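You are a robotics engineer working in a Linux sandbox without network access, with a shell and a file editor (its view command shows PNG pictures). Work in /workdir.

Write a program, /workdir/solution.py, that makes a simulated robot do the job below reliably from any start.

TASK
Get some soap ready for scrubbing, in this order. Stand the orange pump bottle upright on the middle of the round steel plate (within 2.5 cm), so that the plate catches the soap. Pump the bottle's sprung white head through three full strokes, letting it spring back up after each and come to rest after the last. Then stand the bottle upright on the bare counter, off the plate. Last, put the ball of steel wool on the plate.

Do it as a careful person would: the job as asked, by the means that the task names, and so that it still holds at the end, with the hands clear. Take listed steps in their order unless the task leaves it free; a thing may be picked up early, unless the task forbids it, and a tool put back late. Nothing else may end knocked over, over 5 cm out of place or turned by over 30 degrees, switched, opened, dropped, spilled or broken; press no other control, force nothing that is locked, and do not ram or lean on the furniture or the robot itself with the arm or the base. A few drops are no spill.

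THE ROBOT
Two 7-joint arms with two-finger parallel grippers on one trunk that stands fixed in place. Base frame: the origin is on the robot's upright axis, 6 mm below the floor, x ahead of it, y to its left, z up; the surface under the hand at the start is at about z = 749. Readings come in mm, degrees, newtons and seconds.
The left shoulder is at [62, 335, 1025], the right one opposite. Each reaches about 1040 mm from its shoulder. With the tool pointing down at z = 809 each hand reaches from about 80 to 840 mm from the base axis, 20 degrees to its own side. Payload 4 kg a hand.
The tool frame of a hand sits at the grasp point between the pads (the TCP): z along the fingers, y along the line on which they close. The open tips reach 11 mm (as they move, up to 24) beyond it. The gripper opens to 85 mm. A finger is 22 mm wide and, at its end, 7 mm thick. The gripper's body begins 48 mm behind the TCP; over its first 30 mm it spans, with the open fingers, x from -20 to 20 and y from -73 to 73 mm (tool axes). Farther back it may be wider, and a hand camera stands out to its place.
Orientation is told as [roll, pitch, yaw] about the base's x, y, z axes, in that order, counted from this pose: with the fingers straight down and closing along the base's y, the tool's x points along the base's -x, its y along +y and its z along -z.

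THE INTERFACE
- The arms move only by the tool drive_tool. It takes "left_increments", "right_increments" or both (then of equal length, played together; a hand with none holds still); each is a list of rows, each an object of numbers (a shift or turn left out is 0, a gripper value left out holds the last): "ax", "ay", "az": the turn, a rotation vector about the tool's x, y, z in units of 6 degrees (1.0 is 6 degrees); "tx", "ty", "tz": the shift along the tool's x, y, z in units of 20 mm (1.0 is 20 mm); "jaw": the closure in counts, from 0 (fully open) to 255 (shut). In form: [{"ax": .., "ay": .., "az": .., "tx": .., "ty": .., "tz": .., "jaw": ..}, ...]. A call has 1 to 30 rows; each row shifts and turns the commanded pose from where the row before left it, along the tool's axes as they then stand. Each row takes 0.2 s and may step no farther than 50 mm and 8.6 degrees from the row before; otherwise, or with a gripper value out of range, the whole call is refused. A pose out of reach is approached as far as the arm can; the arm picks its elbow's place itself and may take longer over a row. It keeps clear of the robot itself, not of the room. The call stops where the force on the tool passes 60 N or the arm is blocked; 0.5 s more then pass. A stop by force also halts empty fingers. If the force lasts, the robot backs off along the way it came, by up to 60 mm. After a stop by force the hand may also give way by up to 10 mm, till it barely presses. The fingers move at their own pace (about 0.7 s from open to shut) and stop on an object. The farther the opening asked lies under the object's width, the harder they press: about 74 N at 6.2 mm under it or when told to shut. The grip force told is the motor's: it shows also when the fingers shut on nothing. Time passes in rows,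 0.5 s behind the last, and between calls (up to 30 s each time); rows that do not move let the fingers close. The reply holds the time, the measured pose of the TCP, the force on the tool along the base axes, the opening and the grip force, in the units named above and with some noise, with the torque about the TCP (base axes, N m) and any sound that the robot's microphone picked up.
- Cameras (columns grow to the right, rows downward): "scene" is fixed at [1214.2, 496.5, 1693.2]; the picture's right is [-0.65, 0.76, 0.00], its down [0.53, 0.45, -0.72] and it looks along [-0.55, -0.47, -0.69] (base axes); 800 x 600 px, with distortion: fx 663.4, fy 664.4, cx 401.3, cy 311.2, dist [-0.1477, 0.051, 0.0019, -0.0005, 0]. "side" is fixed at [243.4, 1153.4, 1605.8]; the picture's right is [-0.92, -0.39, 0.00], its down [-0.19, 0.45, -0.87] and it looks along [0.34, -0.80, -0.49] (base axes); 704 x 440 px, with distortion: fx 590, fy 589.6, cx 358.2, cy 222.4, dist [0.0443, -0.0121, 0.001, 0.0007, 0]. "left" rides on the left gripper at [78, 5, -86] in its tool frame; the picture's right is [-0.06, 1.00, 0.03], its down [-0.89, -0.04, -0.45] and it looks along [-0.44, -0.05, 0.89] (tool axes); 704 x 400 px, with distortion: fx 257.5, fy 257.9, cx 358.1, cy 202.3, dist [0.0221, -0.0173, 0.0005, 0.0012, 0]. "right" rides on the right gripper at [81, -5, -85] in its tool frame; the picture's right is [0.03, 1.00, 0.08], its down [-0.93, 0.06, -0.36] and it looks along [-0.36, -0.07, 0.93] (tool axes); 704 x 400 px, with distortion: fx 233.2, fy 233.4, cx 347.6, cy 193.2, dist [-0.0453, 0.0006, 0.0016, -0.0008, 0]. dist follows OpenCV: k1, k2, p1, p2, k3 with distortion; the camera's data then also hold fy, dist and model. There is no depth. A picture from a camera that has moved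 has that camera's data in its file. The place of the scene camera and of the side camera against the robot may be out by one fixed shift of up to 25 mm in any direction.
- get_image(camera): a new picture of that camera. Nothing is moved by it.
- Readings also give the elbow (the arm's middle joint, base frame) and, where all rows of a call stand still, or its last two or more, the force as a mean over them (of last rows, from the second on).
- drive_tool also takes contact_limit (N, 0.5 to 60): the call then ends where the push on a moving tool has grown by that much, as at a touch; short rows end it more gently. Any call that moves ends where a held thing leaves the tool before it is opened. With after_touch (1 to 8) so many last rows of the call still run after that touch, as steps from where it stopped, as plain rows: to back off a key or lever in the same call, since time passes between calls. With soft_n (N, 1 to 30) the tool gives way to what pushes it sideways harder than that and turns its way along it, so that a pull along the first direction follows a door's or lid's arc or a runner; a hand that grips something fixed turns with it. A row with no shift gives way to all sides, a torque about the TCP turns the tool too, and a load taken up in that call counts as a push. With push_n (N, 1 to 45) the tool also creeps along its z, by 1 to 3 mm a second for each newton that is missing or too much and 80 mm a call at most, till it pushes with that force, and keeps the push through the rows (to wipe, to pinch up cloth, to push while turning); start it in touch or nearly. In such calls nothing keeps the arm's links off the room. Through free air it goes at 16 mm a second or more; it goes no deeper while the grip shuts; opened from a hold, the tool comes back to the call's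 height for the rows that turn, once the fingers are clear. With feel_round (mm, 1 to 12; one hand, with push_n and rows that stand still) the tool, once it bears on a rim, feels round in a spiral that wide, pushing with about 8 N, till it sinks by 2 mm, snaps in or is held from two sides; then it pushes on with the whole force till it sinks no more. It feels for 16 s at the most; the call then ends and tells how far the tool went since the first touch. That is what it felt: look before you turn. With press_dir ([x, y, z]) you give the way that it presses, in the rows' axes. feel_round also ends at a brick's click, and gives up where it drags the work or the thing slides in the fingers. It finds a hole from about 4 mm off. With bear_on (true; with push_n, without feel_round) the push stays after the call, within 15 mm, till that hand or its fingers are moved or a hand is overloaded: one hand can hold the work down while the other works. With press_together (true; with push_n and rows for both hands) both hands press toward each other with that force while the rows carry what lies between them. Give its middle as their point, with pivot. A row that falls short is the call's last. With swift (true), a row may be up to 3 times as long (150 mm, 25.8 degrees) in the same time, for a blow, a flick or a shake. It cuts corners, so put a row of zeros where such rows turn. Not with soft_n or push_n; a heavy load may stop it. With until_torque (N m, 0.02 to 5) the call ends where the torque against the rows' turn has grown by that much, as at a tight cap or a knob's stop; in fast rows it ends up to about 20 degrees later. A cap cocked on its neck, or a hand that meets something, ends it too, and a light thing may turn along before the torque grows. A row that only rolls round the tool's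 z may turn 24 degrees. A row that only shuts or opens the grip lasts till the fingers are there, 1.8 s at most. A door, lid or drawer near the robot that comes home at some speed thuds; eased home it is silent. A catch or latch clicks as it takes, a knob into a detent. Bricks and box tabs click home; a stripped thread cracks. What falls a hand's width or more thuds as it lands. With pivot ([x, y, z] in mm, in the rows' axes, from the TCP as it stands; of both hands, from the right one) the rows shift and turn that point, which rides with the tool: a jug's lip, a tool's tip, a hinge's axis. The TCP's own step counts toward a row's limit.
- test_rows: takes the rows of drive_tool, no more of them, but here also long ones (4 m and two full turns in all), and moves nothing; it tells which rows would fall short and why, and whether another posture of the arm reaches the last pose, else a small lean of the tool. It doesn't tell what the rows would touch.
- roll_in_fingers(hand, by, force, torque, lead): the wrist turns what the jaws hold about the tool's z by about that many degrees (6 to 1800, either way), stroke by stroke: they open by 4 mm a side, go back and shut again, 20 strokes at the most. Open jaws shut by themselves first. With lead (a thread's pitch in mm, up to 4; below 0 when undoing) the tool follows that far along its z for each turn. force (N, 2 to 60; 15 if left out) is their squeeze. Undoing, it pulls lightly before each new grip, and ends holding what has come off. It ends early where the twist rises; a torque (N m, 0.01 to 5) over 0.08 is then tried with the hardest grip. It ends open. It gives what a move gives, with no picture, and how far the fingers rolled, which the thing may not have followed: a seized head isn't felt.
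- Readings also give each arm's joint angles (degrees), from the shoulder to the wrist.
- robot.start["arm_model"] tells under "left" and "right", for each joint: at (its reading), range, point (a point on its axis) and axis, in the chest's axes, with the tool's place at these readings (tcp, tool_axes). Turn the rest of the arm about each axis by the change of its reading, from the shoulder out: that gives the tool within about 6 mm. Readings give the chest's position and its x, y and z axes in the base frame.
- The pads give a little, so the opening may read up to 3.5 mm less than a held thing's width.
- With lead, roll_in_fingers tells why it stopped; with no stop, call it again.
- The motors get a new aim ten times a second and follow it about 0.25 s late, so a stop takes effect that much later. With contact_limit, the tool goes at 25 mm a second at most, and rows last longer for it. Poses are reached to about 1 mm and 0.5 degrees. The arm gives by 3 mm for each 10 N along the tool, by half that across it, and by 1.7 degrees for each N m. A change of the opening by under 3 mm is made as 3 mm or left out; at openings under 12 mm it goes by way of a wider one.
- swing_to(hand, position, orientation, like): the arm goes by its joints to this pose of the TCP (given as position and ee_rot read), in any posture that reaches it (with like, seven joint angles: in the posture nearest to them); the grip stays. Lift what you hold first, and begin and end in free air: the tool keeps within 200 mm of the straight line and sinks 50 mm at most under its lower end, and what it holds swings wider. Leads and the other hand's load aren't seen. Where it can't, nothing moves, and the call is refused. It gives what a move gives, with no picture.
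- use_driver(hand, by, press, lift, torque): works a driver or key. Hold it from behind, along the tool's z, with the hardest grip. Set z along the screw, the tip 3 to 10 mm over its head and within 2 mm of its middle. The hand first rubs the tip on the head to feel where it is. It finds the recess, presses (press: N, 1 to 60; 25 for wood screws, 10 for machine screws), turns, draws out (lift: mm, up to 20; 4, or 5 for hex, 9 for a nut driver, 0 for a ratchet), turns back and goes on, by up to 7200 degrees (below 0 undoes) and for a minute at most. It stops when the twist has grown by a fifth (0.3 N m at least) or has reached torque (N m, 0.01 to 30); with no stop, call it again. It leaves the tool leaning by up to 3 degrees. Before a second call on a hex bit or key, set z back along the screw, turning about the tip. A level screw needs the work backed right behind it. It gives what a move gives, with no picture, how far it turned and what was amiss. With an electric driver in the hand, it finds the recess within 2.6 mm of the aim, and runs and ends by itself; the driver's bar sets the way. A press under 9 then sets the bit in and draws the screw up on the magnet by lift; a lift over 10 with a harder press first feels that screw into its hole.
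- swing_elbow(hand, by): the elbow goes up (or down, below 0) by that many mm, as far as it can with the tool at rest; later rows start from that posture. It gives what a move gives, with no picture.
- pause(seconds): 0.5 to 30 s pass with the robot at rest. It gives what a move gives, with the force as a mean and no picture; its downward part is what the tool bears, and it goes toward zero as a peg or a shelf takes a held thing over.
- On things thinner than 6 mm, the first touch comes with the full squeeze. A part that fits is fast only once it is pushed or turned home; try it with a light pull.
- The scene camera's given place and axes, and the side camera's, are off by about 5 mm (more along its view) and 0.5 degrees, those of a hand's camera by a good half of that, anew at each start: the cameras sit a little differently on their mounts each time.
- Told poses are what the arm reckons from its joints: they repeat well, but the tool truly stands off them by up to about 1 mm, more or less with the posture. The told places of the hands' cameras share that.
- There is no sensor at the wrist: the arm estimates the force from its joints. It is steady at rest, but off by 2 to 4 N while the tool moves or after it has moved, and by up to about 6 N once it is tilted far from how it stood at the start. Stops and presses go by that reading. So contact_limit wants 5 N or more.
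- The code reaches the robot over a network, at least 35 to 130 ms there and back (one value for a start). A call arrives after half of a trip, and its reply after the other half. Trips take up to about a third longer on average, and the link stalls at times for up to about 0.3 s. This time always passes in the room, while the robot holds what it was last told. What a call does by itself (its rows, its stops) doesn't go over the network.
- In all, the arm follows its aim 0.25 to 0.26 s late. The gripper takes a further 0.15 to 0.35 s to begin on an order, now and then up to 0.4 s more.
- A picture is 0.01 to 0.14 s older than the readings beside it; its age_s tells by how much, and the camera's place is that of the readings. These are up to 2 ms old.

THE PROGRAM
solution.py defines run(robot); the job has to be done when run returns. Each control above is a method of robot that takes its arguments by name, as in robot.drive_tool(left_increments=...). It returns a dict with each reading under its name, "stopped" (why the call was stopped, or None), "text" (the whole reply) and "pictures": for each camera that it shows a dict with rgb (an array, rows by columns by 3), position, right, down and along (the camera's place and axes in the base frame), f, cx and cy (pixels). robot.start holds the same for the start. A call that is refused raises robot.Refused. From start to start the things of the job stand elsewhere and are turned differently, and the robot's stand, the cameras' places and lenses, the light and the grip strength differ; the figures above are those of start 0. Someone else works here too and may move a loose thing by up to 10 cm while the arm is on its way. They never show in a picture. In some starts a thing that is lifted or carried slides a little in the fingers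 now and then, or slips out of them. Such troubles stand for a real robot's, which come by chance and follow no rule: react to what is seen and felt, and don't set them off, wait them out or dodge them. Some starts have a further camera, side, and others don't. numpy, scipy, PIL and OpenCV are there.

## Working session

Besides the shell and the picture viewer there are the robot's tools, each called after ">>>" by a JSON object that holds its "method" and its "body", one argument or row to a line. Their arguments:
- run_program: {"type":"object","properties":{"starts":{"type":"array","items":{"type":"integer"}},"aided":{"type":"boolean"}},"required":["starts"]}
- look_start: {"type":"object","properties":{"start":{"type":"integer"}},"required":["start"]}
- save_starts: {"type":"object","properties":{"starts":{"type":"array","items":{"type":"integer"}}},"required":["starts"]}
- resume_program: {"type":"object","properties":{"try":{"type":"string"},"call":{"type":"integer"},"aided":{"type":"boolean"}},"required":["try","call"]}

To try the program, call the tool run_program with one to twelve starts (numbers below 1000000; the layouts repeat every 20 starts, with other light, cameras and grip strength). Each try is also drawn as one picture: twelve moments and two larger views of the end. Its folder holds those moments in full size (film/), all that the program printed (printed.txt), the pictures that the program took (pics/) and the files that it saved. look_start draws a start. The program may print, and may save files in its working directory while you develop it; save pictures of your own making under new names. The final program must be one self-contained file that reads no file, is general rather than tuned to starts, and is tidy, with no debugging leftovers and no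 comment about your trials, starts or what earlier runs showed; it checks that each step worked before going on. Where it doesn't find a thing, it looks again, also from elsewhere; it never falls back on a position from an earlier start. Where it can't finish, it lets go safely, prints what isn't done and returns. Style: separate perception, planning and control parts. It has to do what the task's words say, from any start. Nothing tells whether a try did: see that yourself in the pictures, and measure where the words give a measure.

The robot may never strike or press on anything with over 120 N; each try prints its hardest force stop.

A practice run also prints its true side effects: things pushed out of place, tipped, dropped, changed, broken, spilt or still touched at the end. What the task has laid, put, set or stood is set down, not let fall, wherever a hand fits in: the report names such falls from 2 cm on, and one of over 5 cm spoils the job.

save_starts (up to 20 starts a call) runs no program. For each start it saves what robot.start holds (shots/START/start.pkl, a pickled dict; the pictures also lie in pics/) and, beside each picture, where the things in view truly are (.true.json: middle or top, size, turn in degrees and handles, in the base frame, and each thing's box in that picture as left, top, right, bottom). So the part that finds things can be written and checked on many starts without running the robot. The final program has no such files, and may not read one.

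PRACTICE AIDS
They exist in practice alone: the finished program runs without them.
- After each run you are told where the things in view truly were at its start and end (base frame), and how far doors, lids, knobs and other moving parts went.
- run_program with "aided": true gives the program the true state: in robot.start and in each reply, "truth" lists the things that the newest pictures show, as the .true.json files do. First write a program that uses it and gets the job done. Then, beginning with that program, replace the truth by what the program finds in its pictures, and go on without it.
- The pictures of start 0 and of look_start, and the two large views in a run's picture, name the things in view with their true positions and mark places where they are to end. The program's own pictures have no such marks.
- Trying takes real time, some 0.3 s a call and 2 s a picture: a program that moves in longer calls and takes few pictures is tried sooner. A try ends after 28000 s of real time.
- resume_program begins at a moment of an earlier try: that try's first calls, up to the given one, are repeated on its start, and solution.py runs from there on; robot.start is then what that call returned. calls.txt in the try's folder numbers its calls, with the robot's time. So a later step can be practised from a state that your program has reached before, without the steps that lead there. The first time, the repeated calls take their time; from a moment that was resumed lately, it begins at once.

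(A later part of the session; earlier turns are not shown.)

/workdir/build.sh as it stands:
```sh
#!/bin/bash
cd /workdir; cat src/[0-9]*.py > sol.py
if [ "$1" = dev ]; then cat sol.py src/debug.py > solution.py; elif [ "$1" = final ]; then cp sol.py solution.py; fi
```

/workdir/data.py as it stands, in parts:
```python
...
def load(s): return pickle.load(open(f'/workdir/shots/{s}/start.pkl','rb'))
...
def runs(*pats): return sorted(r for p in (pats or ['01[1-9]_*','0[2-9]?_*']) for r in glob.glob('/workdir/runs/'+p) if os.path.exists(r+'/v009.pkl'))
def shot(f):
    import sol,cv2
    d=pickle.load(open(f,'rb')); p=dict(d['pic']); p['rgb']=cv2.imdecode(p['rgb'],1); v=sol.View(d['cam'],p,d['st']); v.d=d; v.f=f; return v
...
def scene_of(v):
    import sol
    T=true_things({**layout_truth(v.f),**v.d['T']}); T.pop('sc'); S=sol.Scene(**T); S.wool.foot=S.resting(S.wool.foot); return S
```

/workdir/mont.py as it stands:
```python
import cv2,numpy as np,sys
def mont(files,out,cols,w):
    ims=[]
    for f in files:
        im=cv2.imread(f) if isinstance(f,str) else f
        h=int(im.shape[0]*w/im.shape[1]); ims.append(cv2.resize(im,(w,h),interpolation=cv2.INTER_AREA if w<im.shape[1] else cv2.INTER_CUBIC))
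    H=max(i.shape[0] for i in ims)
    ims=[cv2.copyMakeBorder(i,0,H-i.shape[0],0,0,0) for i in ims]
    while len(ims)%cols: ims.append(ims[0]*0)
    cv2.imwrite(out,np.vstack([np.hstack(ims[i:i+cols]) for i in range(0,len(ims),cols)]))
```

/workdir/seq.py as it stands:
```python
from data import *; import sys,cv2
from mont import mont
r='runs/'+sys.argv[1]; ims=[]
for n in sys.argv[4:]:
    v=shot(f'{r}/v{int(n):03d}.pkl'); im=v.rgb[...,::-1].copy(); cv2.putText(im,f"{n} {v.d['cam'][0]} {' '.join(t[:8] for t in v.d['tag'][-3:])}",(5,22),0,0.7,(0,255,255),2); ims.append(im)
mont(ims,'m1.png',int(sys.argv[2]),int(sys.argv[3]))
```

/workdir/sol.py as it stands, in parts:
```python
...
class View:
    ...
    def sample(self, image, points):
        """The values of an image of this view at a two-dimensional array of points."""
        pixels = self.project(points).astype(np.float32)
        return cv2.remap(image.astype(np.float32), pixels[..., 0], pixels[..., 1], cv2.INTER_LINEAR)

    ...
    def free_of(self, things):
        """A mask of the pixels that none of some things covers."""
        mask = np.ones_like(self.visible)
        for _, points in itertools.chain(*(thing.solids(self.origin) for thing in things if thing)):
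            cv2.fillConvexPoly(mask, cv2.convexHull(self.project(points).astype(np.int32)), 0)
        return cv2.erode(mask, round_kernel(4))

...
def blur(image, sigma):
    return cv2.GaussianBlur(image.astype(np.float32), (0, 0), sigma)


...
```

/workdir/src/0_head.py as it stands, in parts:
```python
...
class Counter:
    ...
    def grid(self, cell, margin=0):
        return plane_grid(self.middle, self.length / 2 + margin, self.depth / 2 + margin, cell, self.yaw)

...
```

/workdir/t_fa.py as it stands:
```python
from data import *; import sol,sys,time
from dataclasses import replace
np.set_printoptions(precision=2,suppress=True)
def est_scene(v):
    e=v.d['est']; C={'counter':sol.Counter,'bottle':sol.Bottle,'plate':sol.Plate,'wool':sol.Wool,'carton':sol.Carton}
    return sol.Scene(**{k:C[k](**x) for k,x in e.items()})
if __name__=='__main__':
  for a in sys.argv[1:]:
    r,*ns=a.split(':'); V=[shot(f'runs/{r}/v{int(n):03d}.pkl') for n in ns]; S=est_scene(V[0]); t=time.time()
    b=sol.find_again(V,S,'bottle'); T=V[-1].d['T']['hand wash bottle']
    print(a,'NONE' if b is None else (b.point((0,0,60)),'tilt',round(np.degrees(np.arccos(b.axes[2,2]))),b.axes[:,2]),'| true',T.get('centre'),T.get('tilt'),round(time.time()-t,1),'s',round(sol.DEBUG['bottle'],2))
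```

>>> {"method": "run_program", "body": {
  "starts": [3015,3016,3017,3018,3019,3002,3005,3007,3011,3012],
  "aided": false
}}

```text
start 3015: the program ran to its end; ended at 291 s after 198 calls; force stops 0; side effects: none; picture: runs/024_start3015/film.png
truly, at the start (base frame, mm): hand wash bottle middle [692.0, -136.0, 720.0], turned 128.0 degrees; steel side plate middle [655.0, 81.0, 667.0], turned 4.0 degrees; hand wash pump middle [707.0, -124.0, 809.0], slid to -0.0 (shut 0.0, open 15.0); utility counter top [775.0, 43.0, 660.0], turned 135.0 degrees; steel scourer middle [783.0, 263.0, 676.0]; yard door bolt middle [332.0, -451.0, 895.0], slid to 0.0 (shut 0.0, open 46.0); lantern charging cradle middle [556.0, -233.0, 673.0], turned -135.0 degrees; lantern charging cradle plug middle [634.0, -400.0, 810.0], turned -135.0 degrees; lantern charger wall switch middle [682.0, -344.0, 814.0], turned to -11.0 degrees (shut -11.0, open 11.0); lantern charging cradle cord middle [614.0, -370.0, 695.0]; checked towel middle [550.0, 615.0, 900.0], its own corners [[652.0, 534.0, 774.0], [471.0, 713.0, 766.0], [443.0, 689.0, 772.0], [631.0, 522.0, 766.0]], 10% lying open
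truly, at the end (base frame, mm): hand wash bottle middle [578.0, -64.0, 720.0], turned 142.0 degrees; steel side plate middle [657.0, 81.0, 667.0], turned 4.0 degrees; hand wash pump middle [590.0, -48.0, 809.0], slid to -0.0 (shut 0.0, open 15.0); utility counter top [775.0, 43.0, 660.0], turned 135.0 degrees; steel scourer middle [654.0, 87.0, 680.0]
truly, parts that move: hand wash pump slides from 0 (shut) to 15 (open) mm: -0 at the start, -0 to 14.8 on the way, -0 at the end; yard door bolt slides from 0 (shut) to 46 (open) mm: 0 at the start, 0 to 0 on the way, 0 at the end; lantern charger wall switch turns from -11 (shut) to 11 (open) degrees: -11 at the start, -11 to -11 on the way, -11 at the end; laundry cupboard door turns from 0 (shut) to 105 (open) degrees: 0 at the start, 0 to 0 on the way, 0 at the end; top utility drawer slides from 0 (shut) to 295 (open) mm: 0 at the start, 0 to 0 on the way, 0 at the end
Done: find the things
Done: feel the counter's height
Done: stand the bottle on the plate
Done: pump three full strokes
Done: stand the bottle on the bare counter
Done: put the steel wool on the plate
Done: check the result

start 3016: the program ran to its end; ended at 260 s after 180 calls; force stops 0; side effects: none; picture: runs/024_start3016/film.png
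truly, at the start (base frame, mm): hand wash bottle middle [613.0, -155.0, 830.0], turned -114.0 degrees; steel side plate middle [739.0, -57.0, 777.0], turned 130.0 degrees; hand wash pump middle [594.0, -146.0, 919.0], slid to -0.0 (shut 0.0, open 15.0); utility counter top [807.0, -10.0, 769.0], turned 136.0 degrees; steel scourer middle [883.0, 152.0, 786.0]; yard door bolt middle [370.0, -515.0, 1041.0], slid to 0.0 (shut 0.0, open 46.0); lantern charging cradle middle [591.0, -291.0, 784.0], turned -134.0 degrees; lantern charger wall switch middle [720.0, -401.0, 946.0], turned to -11.0 degrees (shut -11.0, open 11.0); lantern charging cradle plug middle [673.0, -459.0, 942.0], turned -134.0 degrees; lantern charging cradle cord middle [652.0, -424.0, 815.0]; checked towel middle [569.0, 564.0, 1065.0], its own corners [[670.0, 486.0, 942.0], [490.0, 666.0, 940.0], [463.0, 636.0, 927.0], [655.0, 467.0, 928.0]], 9% lying open
truly, at the end (base frame, mm): hand wash bottle middle [745.0, -229.0, 830.0], turned -114.0 degrees; steel side plate middle [739.0, -56.0, 777.0], turned 130.0 degrees; hand wash pump middle [726.0, -220.0, 919.0], slid to -0.0 (shut 0.0, open 15.0); utility counter top [807.0, -10.0, 769.0], turned 136.0 degrees; steel scourer middle [741.0, -53.0, 789.0]; yard door bolt middle [370.0, -515.0, 1041.0], slid to 0.0 (shut 0.0, open 46.0)
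truly, parts that move: hand wash pump slides from 0 (shut) to 15 (open) mm: -0 at the start, -0 to 14.9 on the way, -0 at the end; yard door bolt slides from 0 (shut) to 46 (open) mm: 0 at the start, 0 to 0 on the way, 0 at the end; lantern charger wall switch turns from -11 (shut) to 11 (open) degrees: -11 at the start, -11 to -11 on the way, -11 at the end; top utility drawer slides from 0 (shut) to 297 (open) mm: 45.5 at the start, 45.5 to 45.5 on the way, 45.5 at the end
Done: find the things
Done: feel the counter's height
Done: stand the bottle on the plate
Done: pump three full strokes
Done: stand the bottle on the bare counter
Done: put the steel wool on the plate
Done: check the result

start 3017: the program ran to its end; ended at 239 s after 158 calls; force stops 0; side effects: none; picture: runs/024_start3017/film.png
truly, at the start (base frame, mm): hand wash bottle middle [498.0, -177.0, 839.0], turned 24.0 degrees; steel side plate middle [649.0, 81.0, 779.0], turned -136.0 degrees; hand wash pump middle [507.0, -198.0, 941.0], slid to -0.0 (shut 0.0, open 17.0); utility counter top [811.0, 67.0, 771.0], turned 142.0 degrees; steel scourer middle [765.0, 302.0, 789.0]; lantern charging cradle middle [596.0, -273.0, 786.0], turned -128.0 degrees; yard door bolt middle [369.0, -548.0, 1048.0], slid to 0.0 (shut 0.0, open 53.0); lantern charger wall switch middle [753.0, -383.0, 951.0], turned to -11.0 degrees (shut -11.0, open 11.0); lantern charging cradle plug middle [706.0, -453.0, 947.0], turned -128.0 degrees
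truly, at the end (base frame, mm): hand wash bottle middle [531.0, -61.0, 839.0], turned 25.0 degrees; steel side plate middle [650.0, 81.0, 779.0], turned -136.0 degrees; hand wash pump middle [540.0, -82.0, 941.0], slid to -0.0 (shut 0.0, open 17.0); utility counter top [811.0, 67.0, 771.0], turned 142.0 degrees; steel scourer middle [649.0, 84.0, 793.0]; yard door bolt middle [369.0, -548.0, 1048.0], slid to 0.0 (shut 0.0, open 53.0)
truly, parts that move: hand wash pump slides from 0 (shut) to 17 (open) mm: -0 at the start, -0 to 16.9 on the way, -0 at the end; yard door bolt slides from 0 (shut) to 53 (open) mm: 0 at the start, 0 to 0 on the way, 0 at the end; lantern charger wall switch turns from -11 (shut) to 11 (open) degrees: -11 at the start, -11 to -11 on the way, -11 at the end; laundry cupboard door turns from 0 (shut) to 105 (open) degrees: 0 at the start, 0 to 0 on the way, 0 at the end; top utility drawer slides from 0 (shut) to 337 (open) mm: 45.8 at the start, 45.8 to 45.8 on the way, 45.8 at the end
Done: find the things
Done: feel the counter's height
Done: stand the bottle on the plate
Done: pump three full strokes
Done: stand the bottle on the bare counter
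Done: put the steel wool on the plate
Done: check the result

start 3018: the program ran to its end; ended at 241 s after 160 calls; force stops 0; side effects: none; picture: runs/024_start3018/film.png
truly, at the start (base frame, mm): hand wash bottle middle [515.0, -134.0, 812.0], turned 175.0 degrees; steel side plate middle [713.0, -220.0, 759.0], turned 128.0 degrees; hand wash pump middle [516.0, -113.0, 902.0], slid to -0.0 (shut 0.0, open 15.0); utility counter top [766.0, -103.0, 752.0], turned 132.0 degrees; steel scourer middle [798.0, -31.0, 768.0]; lantern charger wall switch middle [647.0, -487.0, 926.0], turned to -11.0 degrees (shut -11.0, open 11.0); lantern charging cradle plug middle [595.0, -541.0, 922.0], turned -138.0 degrees; yard door bolt middle [287.0, -572.0, 1019.0], slid to 0.0 (shut 0.0, open 47.0); lantern charging cradle middle [527.0, -367.0, 766.0], turned -138.0 degrees; lantern charging cradle cord middle [576.0, -505.0, 795.0]; checked towel middle [578.0, 487.0, 1040.0], its own corners [[675.0, 398.0, 914.0], [506.0, 590.0, 906.0], [476.0, 571.0, 909.0], [654.0, 388.0, 904.0]], 10% lying open
truly, at the end (base frame, mm): hand wash bottle middle [691.0, -332.0, 812.0], turned 127.0 degrees; steel side plate middle [694.0, -164.0, 759.0], turned 128.0 degrees; hand wash pump middle [707.0, -320.0, 902.0], slid to -0.0 (shut 0.0, open 15.0); utility counter top [766.0, -103.0, 752.0], turned 132.0 degrees; steel scourer middle [696.0, -164.0, 772.0]; yard door bolt middle [287.0, -572.0, 1019.0], slid to 0.0 (shut 0.0, open 47.0); lantern charging cradle plug middle [595.0, -541.0, 922.0], turned -138.0 degrees; lantern charger wall switch middle [647.0, -487.0, 926.0], turned to -11.0 degrees (shut -11.0, open 11.0)
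truly, parts that move: hand wash pump slides from 0 (shut) to 15 (open) mm: -0 at the start, -0 to 14.9 on the way, -0 at the end; lantern charger wall switch turns from -11 (shut) to 11 (open) degrees: -11 at the start, -11 to -11 on the way, -11 at the end; yard door bolt slides from 0 (shut) to 47 (open) mm: 0 at the start, 0 to 0 on the way, 0 at the end; top utility drawer slides from 0 (shut) to 298 (open) mm: 0 at the start, 0 to 0 on the way, 0 at the end
Done: find the things
Done: feel the counter's height
Done: stand the bottle on the plate
Done: pump three full strokes
Done: stand the bottle on the bare counter
Done: put the steel wool on the plate
Done: check the result

start 3019: the program ran to its end; ended at 65 s after 28 calls; force stops 0; side effects: none; picture: runs/024_start3019/film.png
truly, at the start (base frame, mm): hand wash bottle middle [360.0, -343.0, 758.0], turned -62.0 degrees; steel side plate middle [641.0, -61.0, 704.0], turned -70.0 degrees; hand wash pump middle [342.0, -352.0, 849.0], slid to -0.0 (shut 0.0, open 15.0); utility counter top [752.0, -109.0, 697.0], turned 131.0 degrees; steel scourer middle [842.0, -36.0, 714.0]; lantern charging cradle plug middle [570.0, -546.0, 855.0], turned -139.0 degrees; lantern charger wall switch middle [623.0, -493.0, 859.0], turned to -11.0 degrees (shut -11.0, open 11.0); yard door bolt middle [260.0, -570.0, 945.0], slid to 0.0 (shut 0.0, open 47.0); lantern charging cradle cord middle [553.0, -512.0, 735.0]; lantern charging cradle middle [505.0, -369.0, 711.0], turned -139.0 degrees; checked towel middle [574.0, 490.0, 954.0], its own corners [[670.0, 399.0, 826.0], [503.0, 596.0, 818.0], [473.0, 575.0, 824.0], [648.0, 388.0, 818.0]], 9% lying open
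truly, at the end (base frame, mm): hand wash bottle middle [360.0, -343.0, 758.0], turned -62.0 degrees; steel side plate middle [641.0, -61.0, 704.0], turned -70.0 degrees; hand wash pump middle [342.0, -352.0, 849.0], slid to -0.0 (shut 0.0, open 15.0); utility counter top [752.0, -109.0, 697.0], turned 131.0 degrees; steel scourer middle [842.0, -36.0, 714.0]; yard door bolt middle [260.0, -570.0, 945.0], slid to 0.0 (shut 0.0, open 47.0)
truly, parts that move: hand wash pump slides from 0 (shut) to 15 (open) mm: -0 at the start, -0 to -0 on the way, -0 at the end; lantern charger wall switch turns from -11 (shut) to 11 (open) degrees: -11 at the start, -11 to -11 on the way, -11 at the end; yard door bolt slides from 0 (shut) to 47 (open) mm: 0 at the start, 0 to 0 on the way, 0 at the end; laundry cupboard door turns from 0 (shut) to 105 (open) degrees: 0 at the start, 0 to 0 on the way, 0 at the end
Done: find the things
Done: feel the counter's height
Could not stand the bottle on the plate: no arm can take the bottle to its place
Could not stand the bottle on the plate: no arm can take the bottle to its place
Could not stand the bottle on the plate: no arm can take the bottle to its place
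Not done: stand the bottle on the plate; pump three full strokes; stand the bottle on the bare counter; put the steel wool on the plate; check the result

start 3002: the program ran to its end; ended at 251 s after 163 calls; force stops 0; side effects: none; picture: runs/024_start3002/film.png
truly, at the start (base frame, mm): hand wash bottle middle [702.0, -131.0, 927.0], turned 15.0 degrees; steel side plate middle [662.0, 74.0, 867.0], turned -132.0 degrees; hand wash pump middle [708.0, -154.0, 1028.0], slid to -0.0 (shut 0.0, open 17.0); utility counter top [751.0, 42.0, 859.0], turned 139.0 degrees; steel scourer middle [759.0, 225.0, 877.0]; lantern charging cradle middle [524.0, -287.0, 875.0], turned -131.0 degrees; lantern charger wall switch middle [675.0, -404.0, 1057.0], turned to -11.0 degrees (shut -11.0, open 11.0); lantern charging cradle plug middle [625.0, -472.0, 1052.0], turned -131.0 degrees; yard door bolt middle [287.0, -552.0, 1162.0], slid to 0.0 (shut 0.0, open 52.0); lantern charging cradle cord middle [599.0, -434.0, 909.0]
truly, at the end (base frame, mm): hand wash bottle middle [598.0, -103.0, 927.0], turned 15.0 degrees; steel side plate middle [664.0, 74.0, 867.0], turned -132.0 degrees; hand wash pump middle [604.0, -125.0, 1028.0], slid to -0.0 (shut 0.0, open 17.0); utility counter top [751.0, 42.0, 859.0], turned 139.0 degrees; steel scourer middle [666.0, 76.0, 881.0]; yard door bolt middle [287.0, -552.0, 1162.0], slid to 0.0 (shut 0.0, open 52.0)
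truly, parts that move: hand wash pump slides from 0 (shut) to 17 (open) mm: -0 at the start, -0 to 16.8 on the way, -0 at the end; lantern charger wall switch turns from -11 (shut) to 11 (open) degrees: -11 at the start, -11 to -11 on the way, -11 at the end; yard door bolt slides from 0 (shut) to 52 (open) mm: 0 at the start, 0 to 0 on the way, 0 at the end; top utility drawer slides from 0 (shut) to 336 (open) mm: 0 at the start, 0 to 0 on the way, 0 at the end
Done: find the things
Done: feel the counter's height
Done: stand the bottle on the plate
Done: pump three full strokes
Done: stand the bottle on the bare counter
Done: put the steel wool on the plate
Done: check the result

start 3005: the program ran to its end; ended at 270 s after 170 calls; force stops 0; side effects: none; picture: runs/024_start3005/film.png
truly, at the start (base frame, mm): hand wash bottle middle [287.0, -227.0, 753.0], turned -125.0 degrees; steel side plate middle [648.0, 57.0, 699.0], turned -118.0 degrees; hand wash pump middle [270.0, -215.0, 844.0], slid to -0.0 (shut 0.0, open 15.0); utility counter top [720.0, -28.0, 692.0], turned 136.0 degrees; steel scourer middle [809.0, 107.0, 708.0]; lantern charger wall switch middle [625.0, -424.0, 853.0], turned to -11.0 degrees (shut -11.0, open 11.0); lantern charging cradle plug middle [576.0, -482.0, 849.0], turned -134.0 degrees; lantern charging cradle middle [496.0, -311.0, 705.0], turned -134.0 degrees; checked towel middle [488.0, 558.0, 947.0], its own corners [[595.0, 474.0, 819.0], [409.0, 656.0, 809.0], [379.0, 637.0, 819.0], [571.0, 464.0, 810.0]], 9% lying open; lantern charging cradle cord middle [556.0, -450.0, 729.0]; washing powder box middle [866.0, 13.0, 797.0], turned -165.0 degrees
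truly, at the end (base frame, mm): hand wash bottle middle [566.0, -97.0, 753.0], turned -175.0 degrees; steel side plate middle [648.0, 57.0, 699.0], turned -118.0 degrees; hand wash pump middle [564.0, -76.0, 844.0], slid to -0.0 (shut 0.0, open 15.0); utility counter top [720.0, -28.0, 692.0], turned 136.0 degrees; steel scourer middle [649.0, 54.0, 712.0]
truly, parts that move: hand wash pump slides from 0 (shut) to 15 (open) mm: -0 at the start, -0 to 15.1 on the way, -0 at the end; lantern charger wall switch turns from -11 (shut) to 11 (open) degrees: -11 at the start, -11 to -11 on the way, -11 at the end; top utility drawer slides from 0 (shut) to 302 (open) mm: 0 at the start, 0 to 0 on the way, 0 at the end; laundry cupboard door turns from 0 (shut) to 105 (open) degrees: 0 at the start, 0 to 0 on the way, 0 at the end
Done: find the things
Done: feel the counter's height
Done: stand the bottle on the plate
Done: pump three full strokes
Done: stand the bottle on the bare counter
Done: put the steel wool on the plate
Done: check the result

start 3007: the program ran to its end; ended at 263 s after 172 calls; force stops 0; side effects: none; picture: runs/024_start3007/film.png
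truly, at the start (base frame, mm): hand wash bottle middle [411.0, -149.0, 787.0], turned -80.0 degrees; steel side plate middle [703.0, -122.0, 731.0], turned -88.0 degrees; hand wash pump middle [390.0, -152.0, 880.0], slid to -0.0 (shut 0.0, open 15.0); utility counter top [731.0, 52.0, 724.0], turned 142.0 degrees; steel scourer middle [629.0, 150.0, 741.0]; yard door bolt middle [324.0, -512.0, 979.0], slid to 0.0 (shut 0.0, open 48.0); lantern charger wall switch middle [677.0, -362.0, 890.0], turned to -11.0 degrees (shut -11.0, open 11.0); lantern charging cradle middle [533.0, -260.0, 738.0], turned -128.0 degrees; lantern charging cradle plug middle [634.0, -426.0, 886.0], turned -128.0 degrees; lantern charging cradle cord middle [609.0, -395.0, 763.0]
truly, at the end (base frame, mm): hand wash bottle middle [418.0, -172.0, 787.0], turned -133.0 degrees; steel side plate middle [704.0, -122.0, 731.0], turned -88.0 degrees; hand wash pump middle [402.0, -157.0, 880.0], slid to -0.0 (shut 0.0, open 15.0); utility counter top [731.0, 52.0, 724.0], turned 142.0 degrees; steel scourer middle [706.0, -119.0, 745.0]; yard door bolt middle [324.0, -512.0, 979.0], slid to 0.0 (shut 0.0, open 48.0)
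truly, parts that move: hand wash pump slides from 0 (shut) to 15 (open) mm: -0 at the start, -0 to 15.5 on the way, -0 at the end; yard door bolt slides from 0 (shut) to 48 (open) mm: 0 at the start, 0 to 0 on the way, 0 at the end; lantern charger wall switch turns from -11 (shut) to 11 (open) degrees: -11 at the start, -11 to -11 on the way, -11 at the end; top utility drawer slides from 0 (shut) to 309 (open) mm: 0 at the start, 0 to 0 on the way, 0 at the end
Done: find the things
Done: feel the counter's height
Done: stand the bottle on the plate
Done: pump three full strokes
Done: stand the bottle on the bare counter
Done: put the steel wool on the plate
Done: check the result

start 3011: the program ran to its end; ended at 240 s after 159 calls; force stops 0; side effects: none; picture: runs/024_start3011/film.png
truly, at the start (base frame, mm): hand wash bottle middle [602.0, -76.0, 777.0], turned -177.0 degrees; steel side plate middle [730.0, 86.0, 722.0], turned 46.0 degrees; hand wash pump middle [600.0, -55.0, 869.0], slid to -0.0 (shut 0.0, open 15.0); utility counter top [748.0, 48.0, 715.0], turned 139.0 degrees; steel scourer middle [837.0, 184.0, 732.0]; lantern charger wall switch middle [674.0, -358.0, 882.0], turned to -11.0 degrees (shut -11.0, open 11.0); lantern charging cradle plug middle [628.0, -419.0, 878.0], turned -131.0 degrees; lantern charging cradle middle [537.0, -250.0, 729.0], turned -131.0 degrees; lantern charging cradle cord middle [605.0, -387.0, 754.0]; checked towel middle [483.0, 625.0, 982.0], its own corners [[595.0, 547.0, 853.0], [398.0, 718.0, 841.0], [370.0, 700.0, 852.0], [572.0, 534.0, 842.0]], 9% lying open
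truly, at the end (base frame, mm): hand wash bottle middle [615.0, -50.0, 777.0], turned -151.0 degrees; steel side plate middle [731.0, 86.0, 722.0], turned 46.0 degrees; hand wash pump middle [604.0, -32.0, 869.0], slid to -0.0 (shut 0.0, open 15.0); utility counter top [748.0, 48.0, 715.0], turned 139.0 degrees; steel scourer middle [729.0, 87.0, 736.0]
truly, parts that move: hand wash pump slides from 0 (shut) to 15 (open) mm: -0 at the start, -0 to 15.3 on the way, -0 at the end; lantern charger wall switch turns from -11 (shut) to 11 (open) degrees: -11 at the start, -11 to -11 on the way, -11 at the end; yard door bolt slides from 0 (shut) to 48 (open) mm: 0 at the start, 0 to 0 on the way, 0 at the end; top utility drawer slides from 0 (shut) to 305 (open) mm: 0 at the start, 0 to 0 on the way, 0 at the end
Done: find the things
Done: feel the counter's height
Done: stand the bottle on the plate
Done: pump three full strokes
Done: stand the bottle on the bare counter
Done: put the steel wool on the plate
Done: check the result

start 3012: the program ran to its end; ended at 305 s after 195 calls; force stops 0; side effects: none; picture: runs/024_start3012/film.png
truly, at the start (base frame, mm): hand wash bottle middle [525.0, -133.0, 839.0], turned -21.0 degrees; steel side plate middle [717.0, 33.0, 778.0], turned 125.0 degrees; hand wash pump middle [517.0, -155.0, 941.0], slid to -0.0 (shut 0.0, open 17.0); utility counter top [850.0, -53.0, 770.0], turned 138.0 degrees; steel scourer middle [787.0, 166.0, 788.0]; yard door bolt middle [363.0, -642.0, 1040.0], slid to 0.0 (shut 0.0, open 53.0); lantern charging cradle middle [610.0, -381.0, 784.0], turned -132.0 degrees
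truly, at the end (base frame, mm): hand wash bottle middle [687.0, -146.0, 839.0], turned -20.0 degrees; steel side plate middle [718.0, 34.0, 778.0], turned 125.0 degrees; hand wash pump middle [679.0, -168.0, 941.0], slid to -0.0 (shut 0.0, open 17.0); utility counter top [850.0, -53.0, 770.0], turned 138.0 degrees; steel scourer middle [714.0, 32.0, 792.0]; yard door bolt middle [363.0, -642.0, 1040.0], slid to 0.0 (shut 0.0, open 53.0)
truly, parts that move: hand wash pump slides from 0 (shut) to 17 (open) mm: -0 at the start, -0 to 17 on the way, -0 at the end; yard door bolt slides from 0 (shut) to 53 (open) mm: 0 at the start, 0 to 0 on the way, 0 at the end; lantern charger wall switch turns from -11 (shut) to 11 (open) degrees: -11 at the start, -11 to -11 on the way, -11 at the end; top utility drawer slides from 0 (shut) to 340 (open) mm: 0 at the start, 0 to 0 on the way, 0 at the end
Done: find the things
Done: feel the counter's height
Done: stand the bottle on the plate
Done: pump three full strokes
Done: stand the bottle on the bare counter
Done: put the steel wool on the plate
Done: check the result
```

```bash
cd /workdir && cp solution.py final_v1.py && ./build.sh dev
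```

```text
(no output)
```

>>> {"method": "run_program", "body": {
  "starts": [3019],
  "aided": true
}}

```text
start 3019: the program ran to its end; ended at 68 s after 28 calls; force stops 0; side effects: none; picture: runs/025_start3019/film.png
truly, at the start (base frame, mm): hand wash bottle middle [360.0, -343.0, 758.0], turned -62.0 degrees; steel side plate middle [641.0, -61.0, 704.0], turned -70.0 degrees; hand wash pump middle [342.0, -352.0, 849.0], slid to -0.0 (shut 0.0, open 15.0); utility counter top [752.0, -109.0, 697.0], turned 131.0 degrees; steel scourer middle [842.0, -36.0, 714.0]; lantern charging cradle plug middle [570.0, -546.0, 855.0], turned -139.0 degrees; lantern charger wall switch middle [623.0, -493.0, 859.0], turned to -11.0 degrees (shut -11.0, open 11.0); yard door bolt middle [260.0, -570.0, 945.0], slid to 0.0 (shut 0.0, open 47.0); lantern charging cradle cord middle [553.0, -512.0, 735.0]; lantern charging cradle middle [505.0, -369.0, 711.0], turned -139.0 degrees; checked towel middle [574.0, 490.0, 954.0], its own corners [[670.0, 399.0, 826.0], [503.0, 596.0, 818.0], [473.0, 575.0, 824.0], [648.0, 388.0, 818.0]], 9% lying open
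truly, at the end (base frame, mm): hand wash bottle middle [360.0, -343.0, 758.0], turned -62.0 degrees; steel side plate middle [641.0, -61.0, 704.0], turned -70.0 degrees; hand wash pump middle [342.0, -352.0, 849.0], slid to -0.0 (shut 0.0, open 15.0); utility counter top [752.0, -109.0, 697.0], turned 131.0 degrees; steel scourer middle [842.0, -36.0, 714.0]; yard door bolt middle [260.0, -570.0, 945.0], slid to 0.0 (shut 0.0, open 47.0)
truly, parts that move: hand wash pump slides from 0 (shut) to 15 (open) mm: -0 at the start, -0 to -0 on the way, -0 at the end; lantern charger wall switch turns from -11 (shut) to 11 (open) degrees: -11 at the start, -11 to -11 on the way, -11 at the end; yard door bolt slides from 0 (shut) to 47 (open) mm: 0 at the start, 0 to 0 on the way, 0 at the end; top utility drawer slides from 0 (shut) to 300 (open) mm: 0 at the start, 0 to 0 on the way, 0 at the end
Done: find the things
Done: feel the counter's height
Could not stand the bottle on the plate: no arm can take the bottle to its place
Could not stand the bottle on the plate: no arm can take the bottle to its place
Could not stand the bottle on the plate: no arm can take the bottle to its place
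Not done: stand the bottle on the plate; pump three full strokes; stand the bottle on the bare counter; put the steel wool on the plate; check the result
```

View /workdir/runs/024_start3019/film.png

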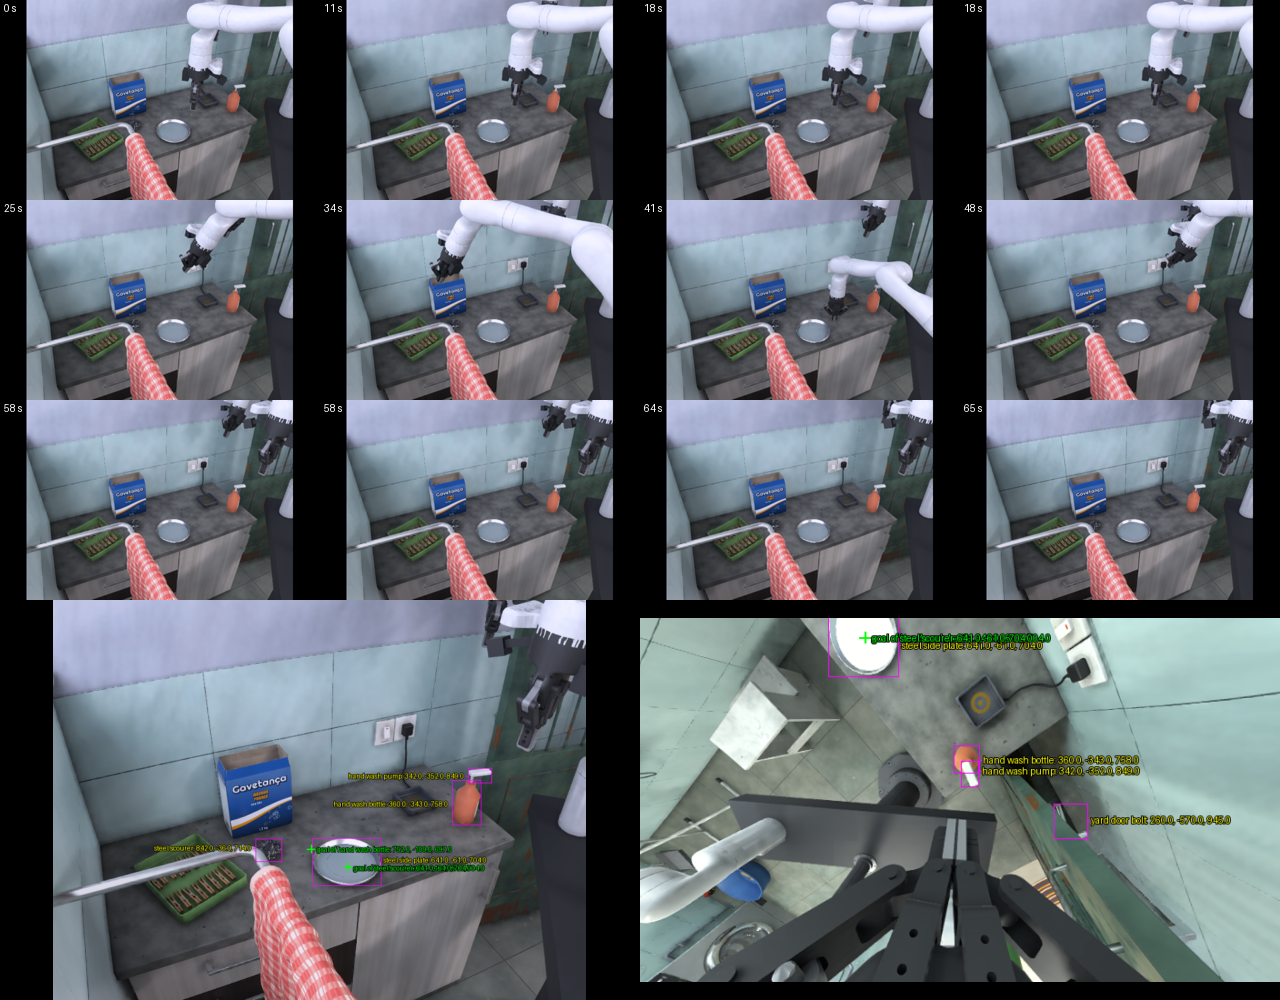

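```bash
cd /workdir && grep -v drv runs/025_start3019/log.txt | cut -c1-150 | head -40; cat data.py; cat t_s.py; python3 -c "
import pickle
for n in (6,9,11): print(pickle.load(open(f'runs/025_start3019/v{n:03d}.pkl','rb'))['est']['counter'])"
```

```text
4 v6 first_sight 1.081 
    counter [ 753.6 -111.4  691.5] -139 err [ 1.6 -2.4 -5.5] 0 
    bottle [ 355.3 -342.4  691.5] -154 err [-4.7  0.6 -5.5] -2 (2.0s)
4 v6 viewpoint right tilt 15 cost 9.7 span 0 [ -2.   1.  11.  94.  -4.  70. -29.] (0.2s)
18 v7 viewpoint left tilt 30 cost 9.7 span 0 [32. 23. -0. 76. -0. 51. 15.] (0.2s)
25 v8 viewpoint left tilt 30 cost 10.2 span 0 [15. 47.  1. 35. -0. 68. 30.] (0.2s)
29 v9 survey_scene 1.077 
    counter [ 757.9 -109.4  688.7] -139 err [ 5.9 -0.4 -8.3] 0 
    bottle [ 356.4 -341.8  688.7] -154 err [-3.6  1.2 -8.3] -2 
    plate [642.1 -59.3 688.7] 0 err [ 1.1  1.7 -8.3] 0 
    wool [846.4 -35.  688.7] 0 err [ 4.4  1.  -8.3] 0 
    carton [ 924.4 -157.2  688.7] 40 (3.9s)
29 v9 probe left tilt 0 cost 0.9 span 0 [22. 75.  1. 23. -1. 82. 39.] (0.3s)
43 v9 STOPPED drive_tool stopped in row 11 (left hand): the force on the tool changed by as much as was asked; the commanded pose now l
45 v9 viewpoint left tilt 30 cost 9.6 span 0 [42. 20. -1. 82. -1. 48.  2.] (0.2s)
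50 v10 viewpoint left tilt 30 cost 10.0 span 0 [20. 36.  0. 56. -0. 58. 30.] (0.2s)
54 v11 find_again bottle [960.3 166.9 718. ] -121 LYING [-0.5 -0.8  0.1] err [600.3 509.9  21. ] 31 q 16 (2.5s)
54 v11 find_again plate [640.6 -60.7 688.7] 0 err [-0.4  0.3 -8.3] 0 q 63 (0.1s)
54 v11 find_again wool [844.8 -38.8 688.7] 0 err [ 2.8 -2.8 -8.3] 0 q 68 (0.2s)
54 v11 lift 8.3 counter [ 757.9 -109.4  697. ] -139 err [ 5.9 -0.4 -0. ] 0 (0.0s)
import json,glob,pickle,os,numpy as np
def starts(): return sorted((int(d) for d in os.listdir('/workdir/shots')),key=lambda s:(s%20,s))
def load(s): return pickle.load(open(f'/workdir/shots/{s}/start.pkl','rb'))
def truth(s):
    th={}
    for f in glob.glob(f'/workdir/shots/{s}/pics/*.true.json'):
        for t in json.load(open(f))['things']: th.setdefault(t['name'],t)
    return th
def views(s,side=True):
    import sol
    st=load(s); return st,[sol.View(c,p,st) for c,p in st['pictures'].items() if side or c!='side']
def true_things(t):
    import sol
    c=t['utility counter']; sc=c['size'][1]/978; z=c['top'][2]; b=t['hand wash bottle']
    o=dict(sc=sc,counter=sol.Counter(np.array(c['top']),c['yaw']-270,1030*sc,431*sc),bottle=sol.Bottle(np.array([*b['centre'][:2],b['foot_top_z'][0]]),sol.turn(sol.UP,b['yaw']-90),sc,sc),
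      plate=sol.Plate(np.array([*t['steel side plate']['centre'][:2],z]),83*sc,14.3*sc),wool=sol.Wool(np.array([*t['steel scourer']['centre'][:2],z]),33.5*sc,32*sc))
    if 'washing powder box' in t:
        k=t['washing powder box']; o['carton']=sol.Carton(np.array([*k['centre'][:2],z]),k['yaw'],np.array(k['size']))
    return o
def full_truth(s):
    return {**truth(s%20),**truth(s%20+20),**truth(s%20+5040),**(truth(s) if os.path.isdir(f'/workdir/shots/{s}') else {})}
def runs(*pats): return sorted(r for p in (pats or ['01[1-9]_*','0[2-9]?_*']) for r in glob.glob('/workdir/runs/'+p) if os.path.exists(r+'/v009.pkl'))
def shot(f):
    import sol,cv2
    d=pickle.load(open(f,'rb')); p=dict(d['pic']); p['rgb']=cv2.imdecode(p['rgb'],1); v=sol.View(d['cam'],p,d['st']); v.d=d; v.f=f; return v
def shots(r): return [shot(f) for f in sorted(glob.glob(r+'/v*.pkl'))]
_L={}
def layout_truth(r):
    s=int(r.split('start')[-1].split('/')[0])%20
    if s not in _L:
        t=full_truth(s)
        for q in runs('01[1-4]_*'):
            if int(q.split('start')[-1])%20==s:
                T=pickle.load(open(sorted(glob.glob(q+'/v*.pkl'))[-1],'rb'))['T']
                if 'washing powder box' in T: t['washing powder box']=T['washing powder box']
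        _L[s]=t
    return _L[s]
def scene_of(v):
    import sol
    T=true_things({**layout_truth(v.f),**v.d['T']}); T.pop('sc'); S=sol.Scene(**T); S.wool.foot=S.resting(S.wool.foot); return S
from data import *; import sol,time,sys,cv2
from multiprocessing import Pool
from mont import mont
np.set_printoptions(precision=0,suppress=True,linewidth=200)
def ce(c,tc): m=tc.to_local(c.middle); return [m[0]-(c.length-tc.length)/2,m[0]+(c.length-tc.length)/2,m[1]-(c.depth-tc.depth)/2,m[1]+(c.depth-tc.depth)/2]
def f(r):
    V=[v for v in shots(r) if not v.d['tag'] or v.d['tag'][0] in('survey','__init__')]; T=scene_of(V[0]); z=min(V[0].d['st'][h+'_position'][2] for h in sol.HANDS); t0=time.time()
    F=[v for v in V if 'look_at' not in v.d['tag']]
    g=sol.first_sight([v for v in F if v.d['cam']!='side'],z-560,z-120) or sol.first_sight(F,z-560,z-120); S=sol.survey_scene(V,g); D=sol.DEBUG
    pickle.dump(S,open(r+'/scene.pkl','wb')); k=S.carton; e=lambda n:sol.apart(getattr(S,n).foot,getattr(T,n).foot) if getattr(S,n) else 999
    ke=[e('carton'),(k.yaw-T.carton.yaw+90)%180-90,k.size[2]-T.carton.size[2]] if T.carton and k else [np.nan]*3
    G=S.counter.grid(3.0); v=V[-2]; im=v.sample(v.rgb,G).astype(np.uint8)[...,::-1].copy()
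    if S.clutter: cv2.drawContours(im,cv2.findContours((S.clutter.gaps==0).astype(np.uint8),1,1)[0],-1,(0,0,255),1)
    return r[-8:],np.r_[ce(g.counter,T.counter),ce(S.counter,T.counter),e('bottle'),1000*(S.bottle.scale-T.bottle.scale),e('plate'),S.plate.radius-T.plate.radius,100*np.array(D['plate']),e('wool'),100*np.array(D['wool']),ke,time.time()-t0],im[::-1]
R=Pool(2).map(f,runs(*sys.argv[1:])); E=np.array([r[1] for r in R]); print('l r f b|l r f b|B s|P r e e2|W e e2|K yaw h|t'); print(np.nanpercentile(E,[0,15,50,85,100],axis=0))
for n,e,_ in R:
    if np.abs(e[[1,2,3,5,6,7]]).max()>30 or e[[8,10,14,17]].max()>12: print(n,e)
mont([r[2] for r in R[:20]],'m1.png',5,340)Traceback (most recent call last):
  File "<string>", line 3, in <module>
    for n in (6,9,11): print(pickle.load(open(f'runs/025_start3019/v{n:03d}.pkl','rb'))['est']['counter'])
                             ~~~~~~~~~~~~~~~~~~~~~~~~~~~~~~~~~~~~~~~~~~~~~~~~~~~~~~~~~~~~~~~~~^^^^^^^^^^^
KeyError: 'counter'
```

```bash
cd /workdir && OMP_NUM_THREADS=1 python3 seq.py 025_start3019 2 640 10 11; grep -h "find_again bottle" runs/01[6-8]*/log.txt runs/02*/log.txt | sed -E 's/.*(LYING|NONE).* q ([-0-9.]+).*/\1 \2/; s/.*err.* q ([-0-9.]+).*/UP \1/' | sort -k1,1 -k2,2n | awk '{a[$1]=a[$1]" "int($2)} END{for(k in a)print k,a[k]}'; grep -h "track bottle" runs/01[6-8]*/log.txt runs/02*/log.txt | sed -E 's/.*(LYING|NONE).* q ([-0-9.]+).*/\1 \2/; s/.*err.* q ([-0-9.]+).*/UP \1/' | sort -k1,1 -k2,2n | awk '{n[$1]++; if(n[$1]<40)a[$1]=a[$1]" "int($2)} END{for(k in a)print "track",k,n[k],a[k]}'; cat t_rev.py t_srch.py
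```

```text
NONE  -7
LYING  16 42 44 49 49 49 52 55 59 59 74 74 75 75 76 76 76 78 78 80 81 84 86 91 93 93 94 98
UP  56 64 65 68 71 72 73 74 74 74 80 81 81 81 81 81 81 81 81 81 81 82 82 82 82 82 83 84 85 86 86 86 86 86 86 87 87 88 88 88 88 89 89 90 90 91 91 91 92 92 92 92 94 94 94 94 95 95 95
track NONE 8  -99 -97 -97 0 0 0 0 0
track LYING 64  15 15 28 39 42 44 44 45 46 47 47 53 56 58 58 65 65 67 68 68 69 69 70 70 71 71 72 73 74 74 75 75 76 76 77 77 77 77 77
track UP 582  14 16 17 18 19 20 22 23 23 25 27 31 32 33 35 36 38 38 38 39 41 42 42 42 43 43 44 44 45 45 45 45 45 45 45 45 45 46 46
from t_fa import *
from multiprocessing import Pool
def f(r):
    o=[]; fs=sorted(glob.glob(r+'/v*.pkl'))
    for fn in fs:
        d=pickle.load(open(fn,'rb'))
        if d['tag'] and d['tag'][-1]=='carry':
            v=shot(fn); S=est_scene(v); T=scene_of(v)
            for n in ('plate','wool') if d['tag'][0]=='stand_bottle_aside' else ('plate',):
                t=sol.track(v,S,n); o.append((d['tag'][0],n,-1 if t is None else round(sol.apart(t.foot,getattr(T,n).foot)),round(100*sol.DEBUG[n][0]),fn[14:]))
    S=pickle.load(open(r+'/scene.pkl','rb')); V=[shot(x) for x in fs[:10]]; V=[v for v in V if 'look_at' in v.d['tag'] and 'survey' in v.d['tag']][1:]; T=scene_of(V[0])
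    for n in ('bottle','plate','wool'):
        t=sol.find_again(V,S,n); o.append(('review',n,-1 if t is None else round(sol.apart(t.foot,getattr(T,n).foot))+(100*(not t.upright) if n=='bottle' else 0),round(100*np.ravel(sol.DEBUG[n])[0]),r[14:]))
    return o
R=sum(Pool(2).map(f,runs('01[4-7]_*')),[])
for k in sorted({r[:2] for r in R}):
    x=[r for r in R if r[:2]==k]; e=np.array([r[2] for r in x]); print(k,len(x),'none',(e<0).sum(),'err',np.sort(e)[-4:],'q',np.sort([r[3] for r in x])[:5],[r[2:] for r in x if r[2]>15])
# all search view pairs of all runs: find all three things
from t_fa import *
from multiprocessing import Pool
def f(r):
    o=[]; fs=[x for x in sorted(glob.glob(r+'/v*.pkl')) if 'search' in pickle.load(open(x,'rb'))['tag']][:8]
    for a,b in zip(fs[::2],fs[1::2]):
        V=[shot(a),shot(b)]; S=est_scene(V[0]); T=V[1].d['T']; t=T['hand wash bottle']
        B=sol.find_again(V,S,'bottle'); S.bottle=B or S.bottle; P=sol.find_again(V,S,'plate'); S.plate=P or S.plate; W=sol.find_again(V,S,'wool')
        o.append((a[14:-4],t['tilt'],*((round(np.degrees(np.arccos(min(1,B.axes[2,2])))),round(sol.apart(B.point((0,0,60)),t['centre']))) if B else (999,999)),round(sol.apart(P.foot,T['steel side plate']['centre'])) if P else -1,round(sol.apart(W.foot,T['steel scourer']['centre'])) if W else -1))
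    return o
R=sum(Pool(2).map(f,runs(*(sys.argv[1:] or ['01[4-9]_*']))),[]); print(len(R),'pairs; tilts',sorted(r[1] for r in R))
for r in R:
    if abs(r[1]-r[2])>5 or max(r[3:])>10 or min(r[3:])<0: print(r)
```

View /workdir/m1.png

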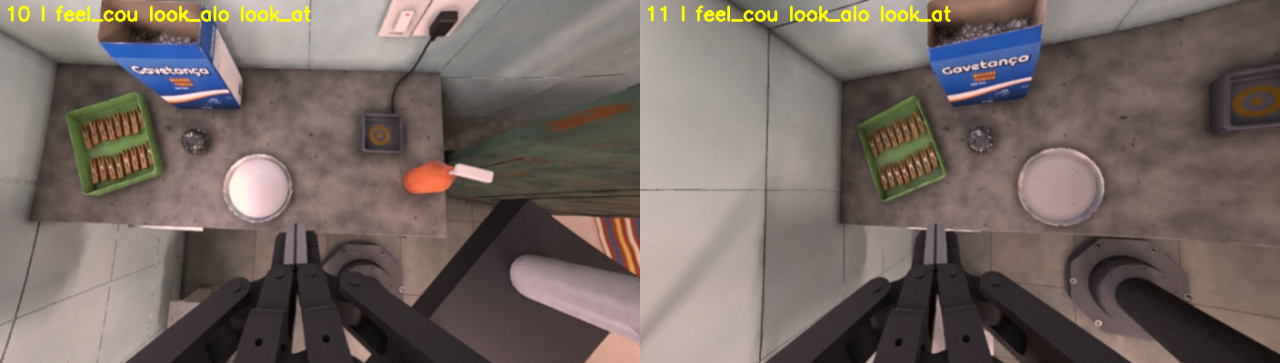

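```bash
cd /workdir && cat t_fa.py mont.py; cat > t_or.py <<'EOF'
from data import *; import sol,cv2,sys
from mont import mont
o=[]
for r in runs():
    for n in (7,8):
        v=shot(f'{r}/v{n:03d}.pkl')
        if 'look_at' not in v.d['tag']: continue
        S=scene_of(v); G=S.counter.grid(3.0); m=v.sample(v.orange*v.free_of([S.bottle]),G+20*sol.UP); o.append((sol.blur(m,7).max(),v.f))
o.sort(reverse=True); print([(round(float(a),2),b[14:-4]) for a,b in o[:12]],len(o))
ims=[]; seen=set()
for a,f in o:
    k=f.split('start')[-1].split('/')[0]
    if k in seen: continue
    seen.add(k); v=shot(f); ims+=[v.rgb[...,::-1].copy(),cv2.cvtColor((v.orange*255).astype(np.uint8),cv2.COLOR_GRAY2BGR)]
    if len(ims)==8: break
mont(ims,'m1.png',4,400)
EOF
OMP_NUM_THREADS=1 python3 t_or.py
```

```text
from data import *; import sol,sys,time
from dataclasses import replace
np.set_printoptions(precision=2,suppress=True)
def est_scene(v):
    e=v.d['est']; C={'counter':sol.Counter,'bottle':sol.Bottle,'plate':sol.Plate,'wool':sol.Wool,'carton':sol.Carton}
    return sol.Scene(**{k:C[k](**x) for k,x in e.items()})
if __name__=='__main__':
  for a in sys.argv[1:]:
    r,*ns=a.split(':'); V=[shot(f'runs/{r}/v{int(n):03d}.pkl') for n in ns]; S=est_scene(V[0]); t=time.time()
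    b=sol.find_again(V,S,'bottle'); T=V[-1].d['T']['hand wash bottle']
    print(a,'NONE' if b is None else (b.point((0,0,60)),'tilt',round(np.degrees(np.arccos(b.axes[2,2]))),b.axes[:,2]),'| true',T.get('centre'),T.get('tilt'),round(time.time()-t,1),'s',round(sol.DEBUG['bottle'],2))
import cv2,numpy as np,sys
def mont(files,out,cols,w):
    ims=[]
    for f in files:
        im=cv2.imread(f) if isinstance(f,str) else f
        h=int(im.shape[0]*w/im.shape[1]); ims.append(cv2.resize(im,(w,h),interpolation=cv2.INTER_AREA if w<im.shape[1] else cv2.INTER_CUBIC))
    H=max(i.shape[0] for i in ims)
    ims=[cv2.copyMakeBorder(i,0,H-i.shape[0],0,0,0) for i in ims]
    while len(ims)%cols: ims.append(ims[0]*0)
    cv2.imwrite(out,np.vstack([np.hstack(ims[i:i+cols]) for i in range(0,len(ims),cols)]))
[(0.71, '025_start3019/v008'), (0.65, '023_start214/v007'), (0.63, '015_start2/v008'), (0.62, '022_start2/v008'), (0.61, '013_start5/v008'), (0.6, '013_start2/v008'), (0.59, '017_start5/v008'), (0.59, '011_start14/v007'), (0.58, '018_start2/v008'), (0.58, '017_start14/v007'), (0.58, '016_start5/v008'), (0.57, '023_start206/v008')] 134
```

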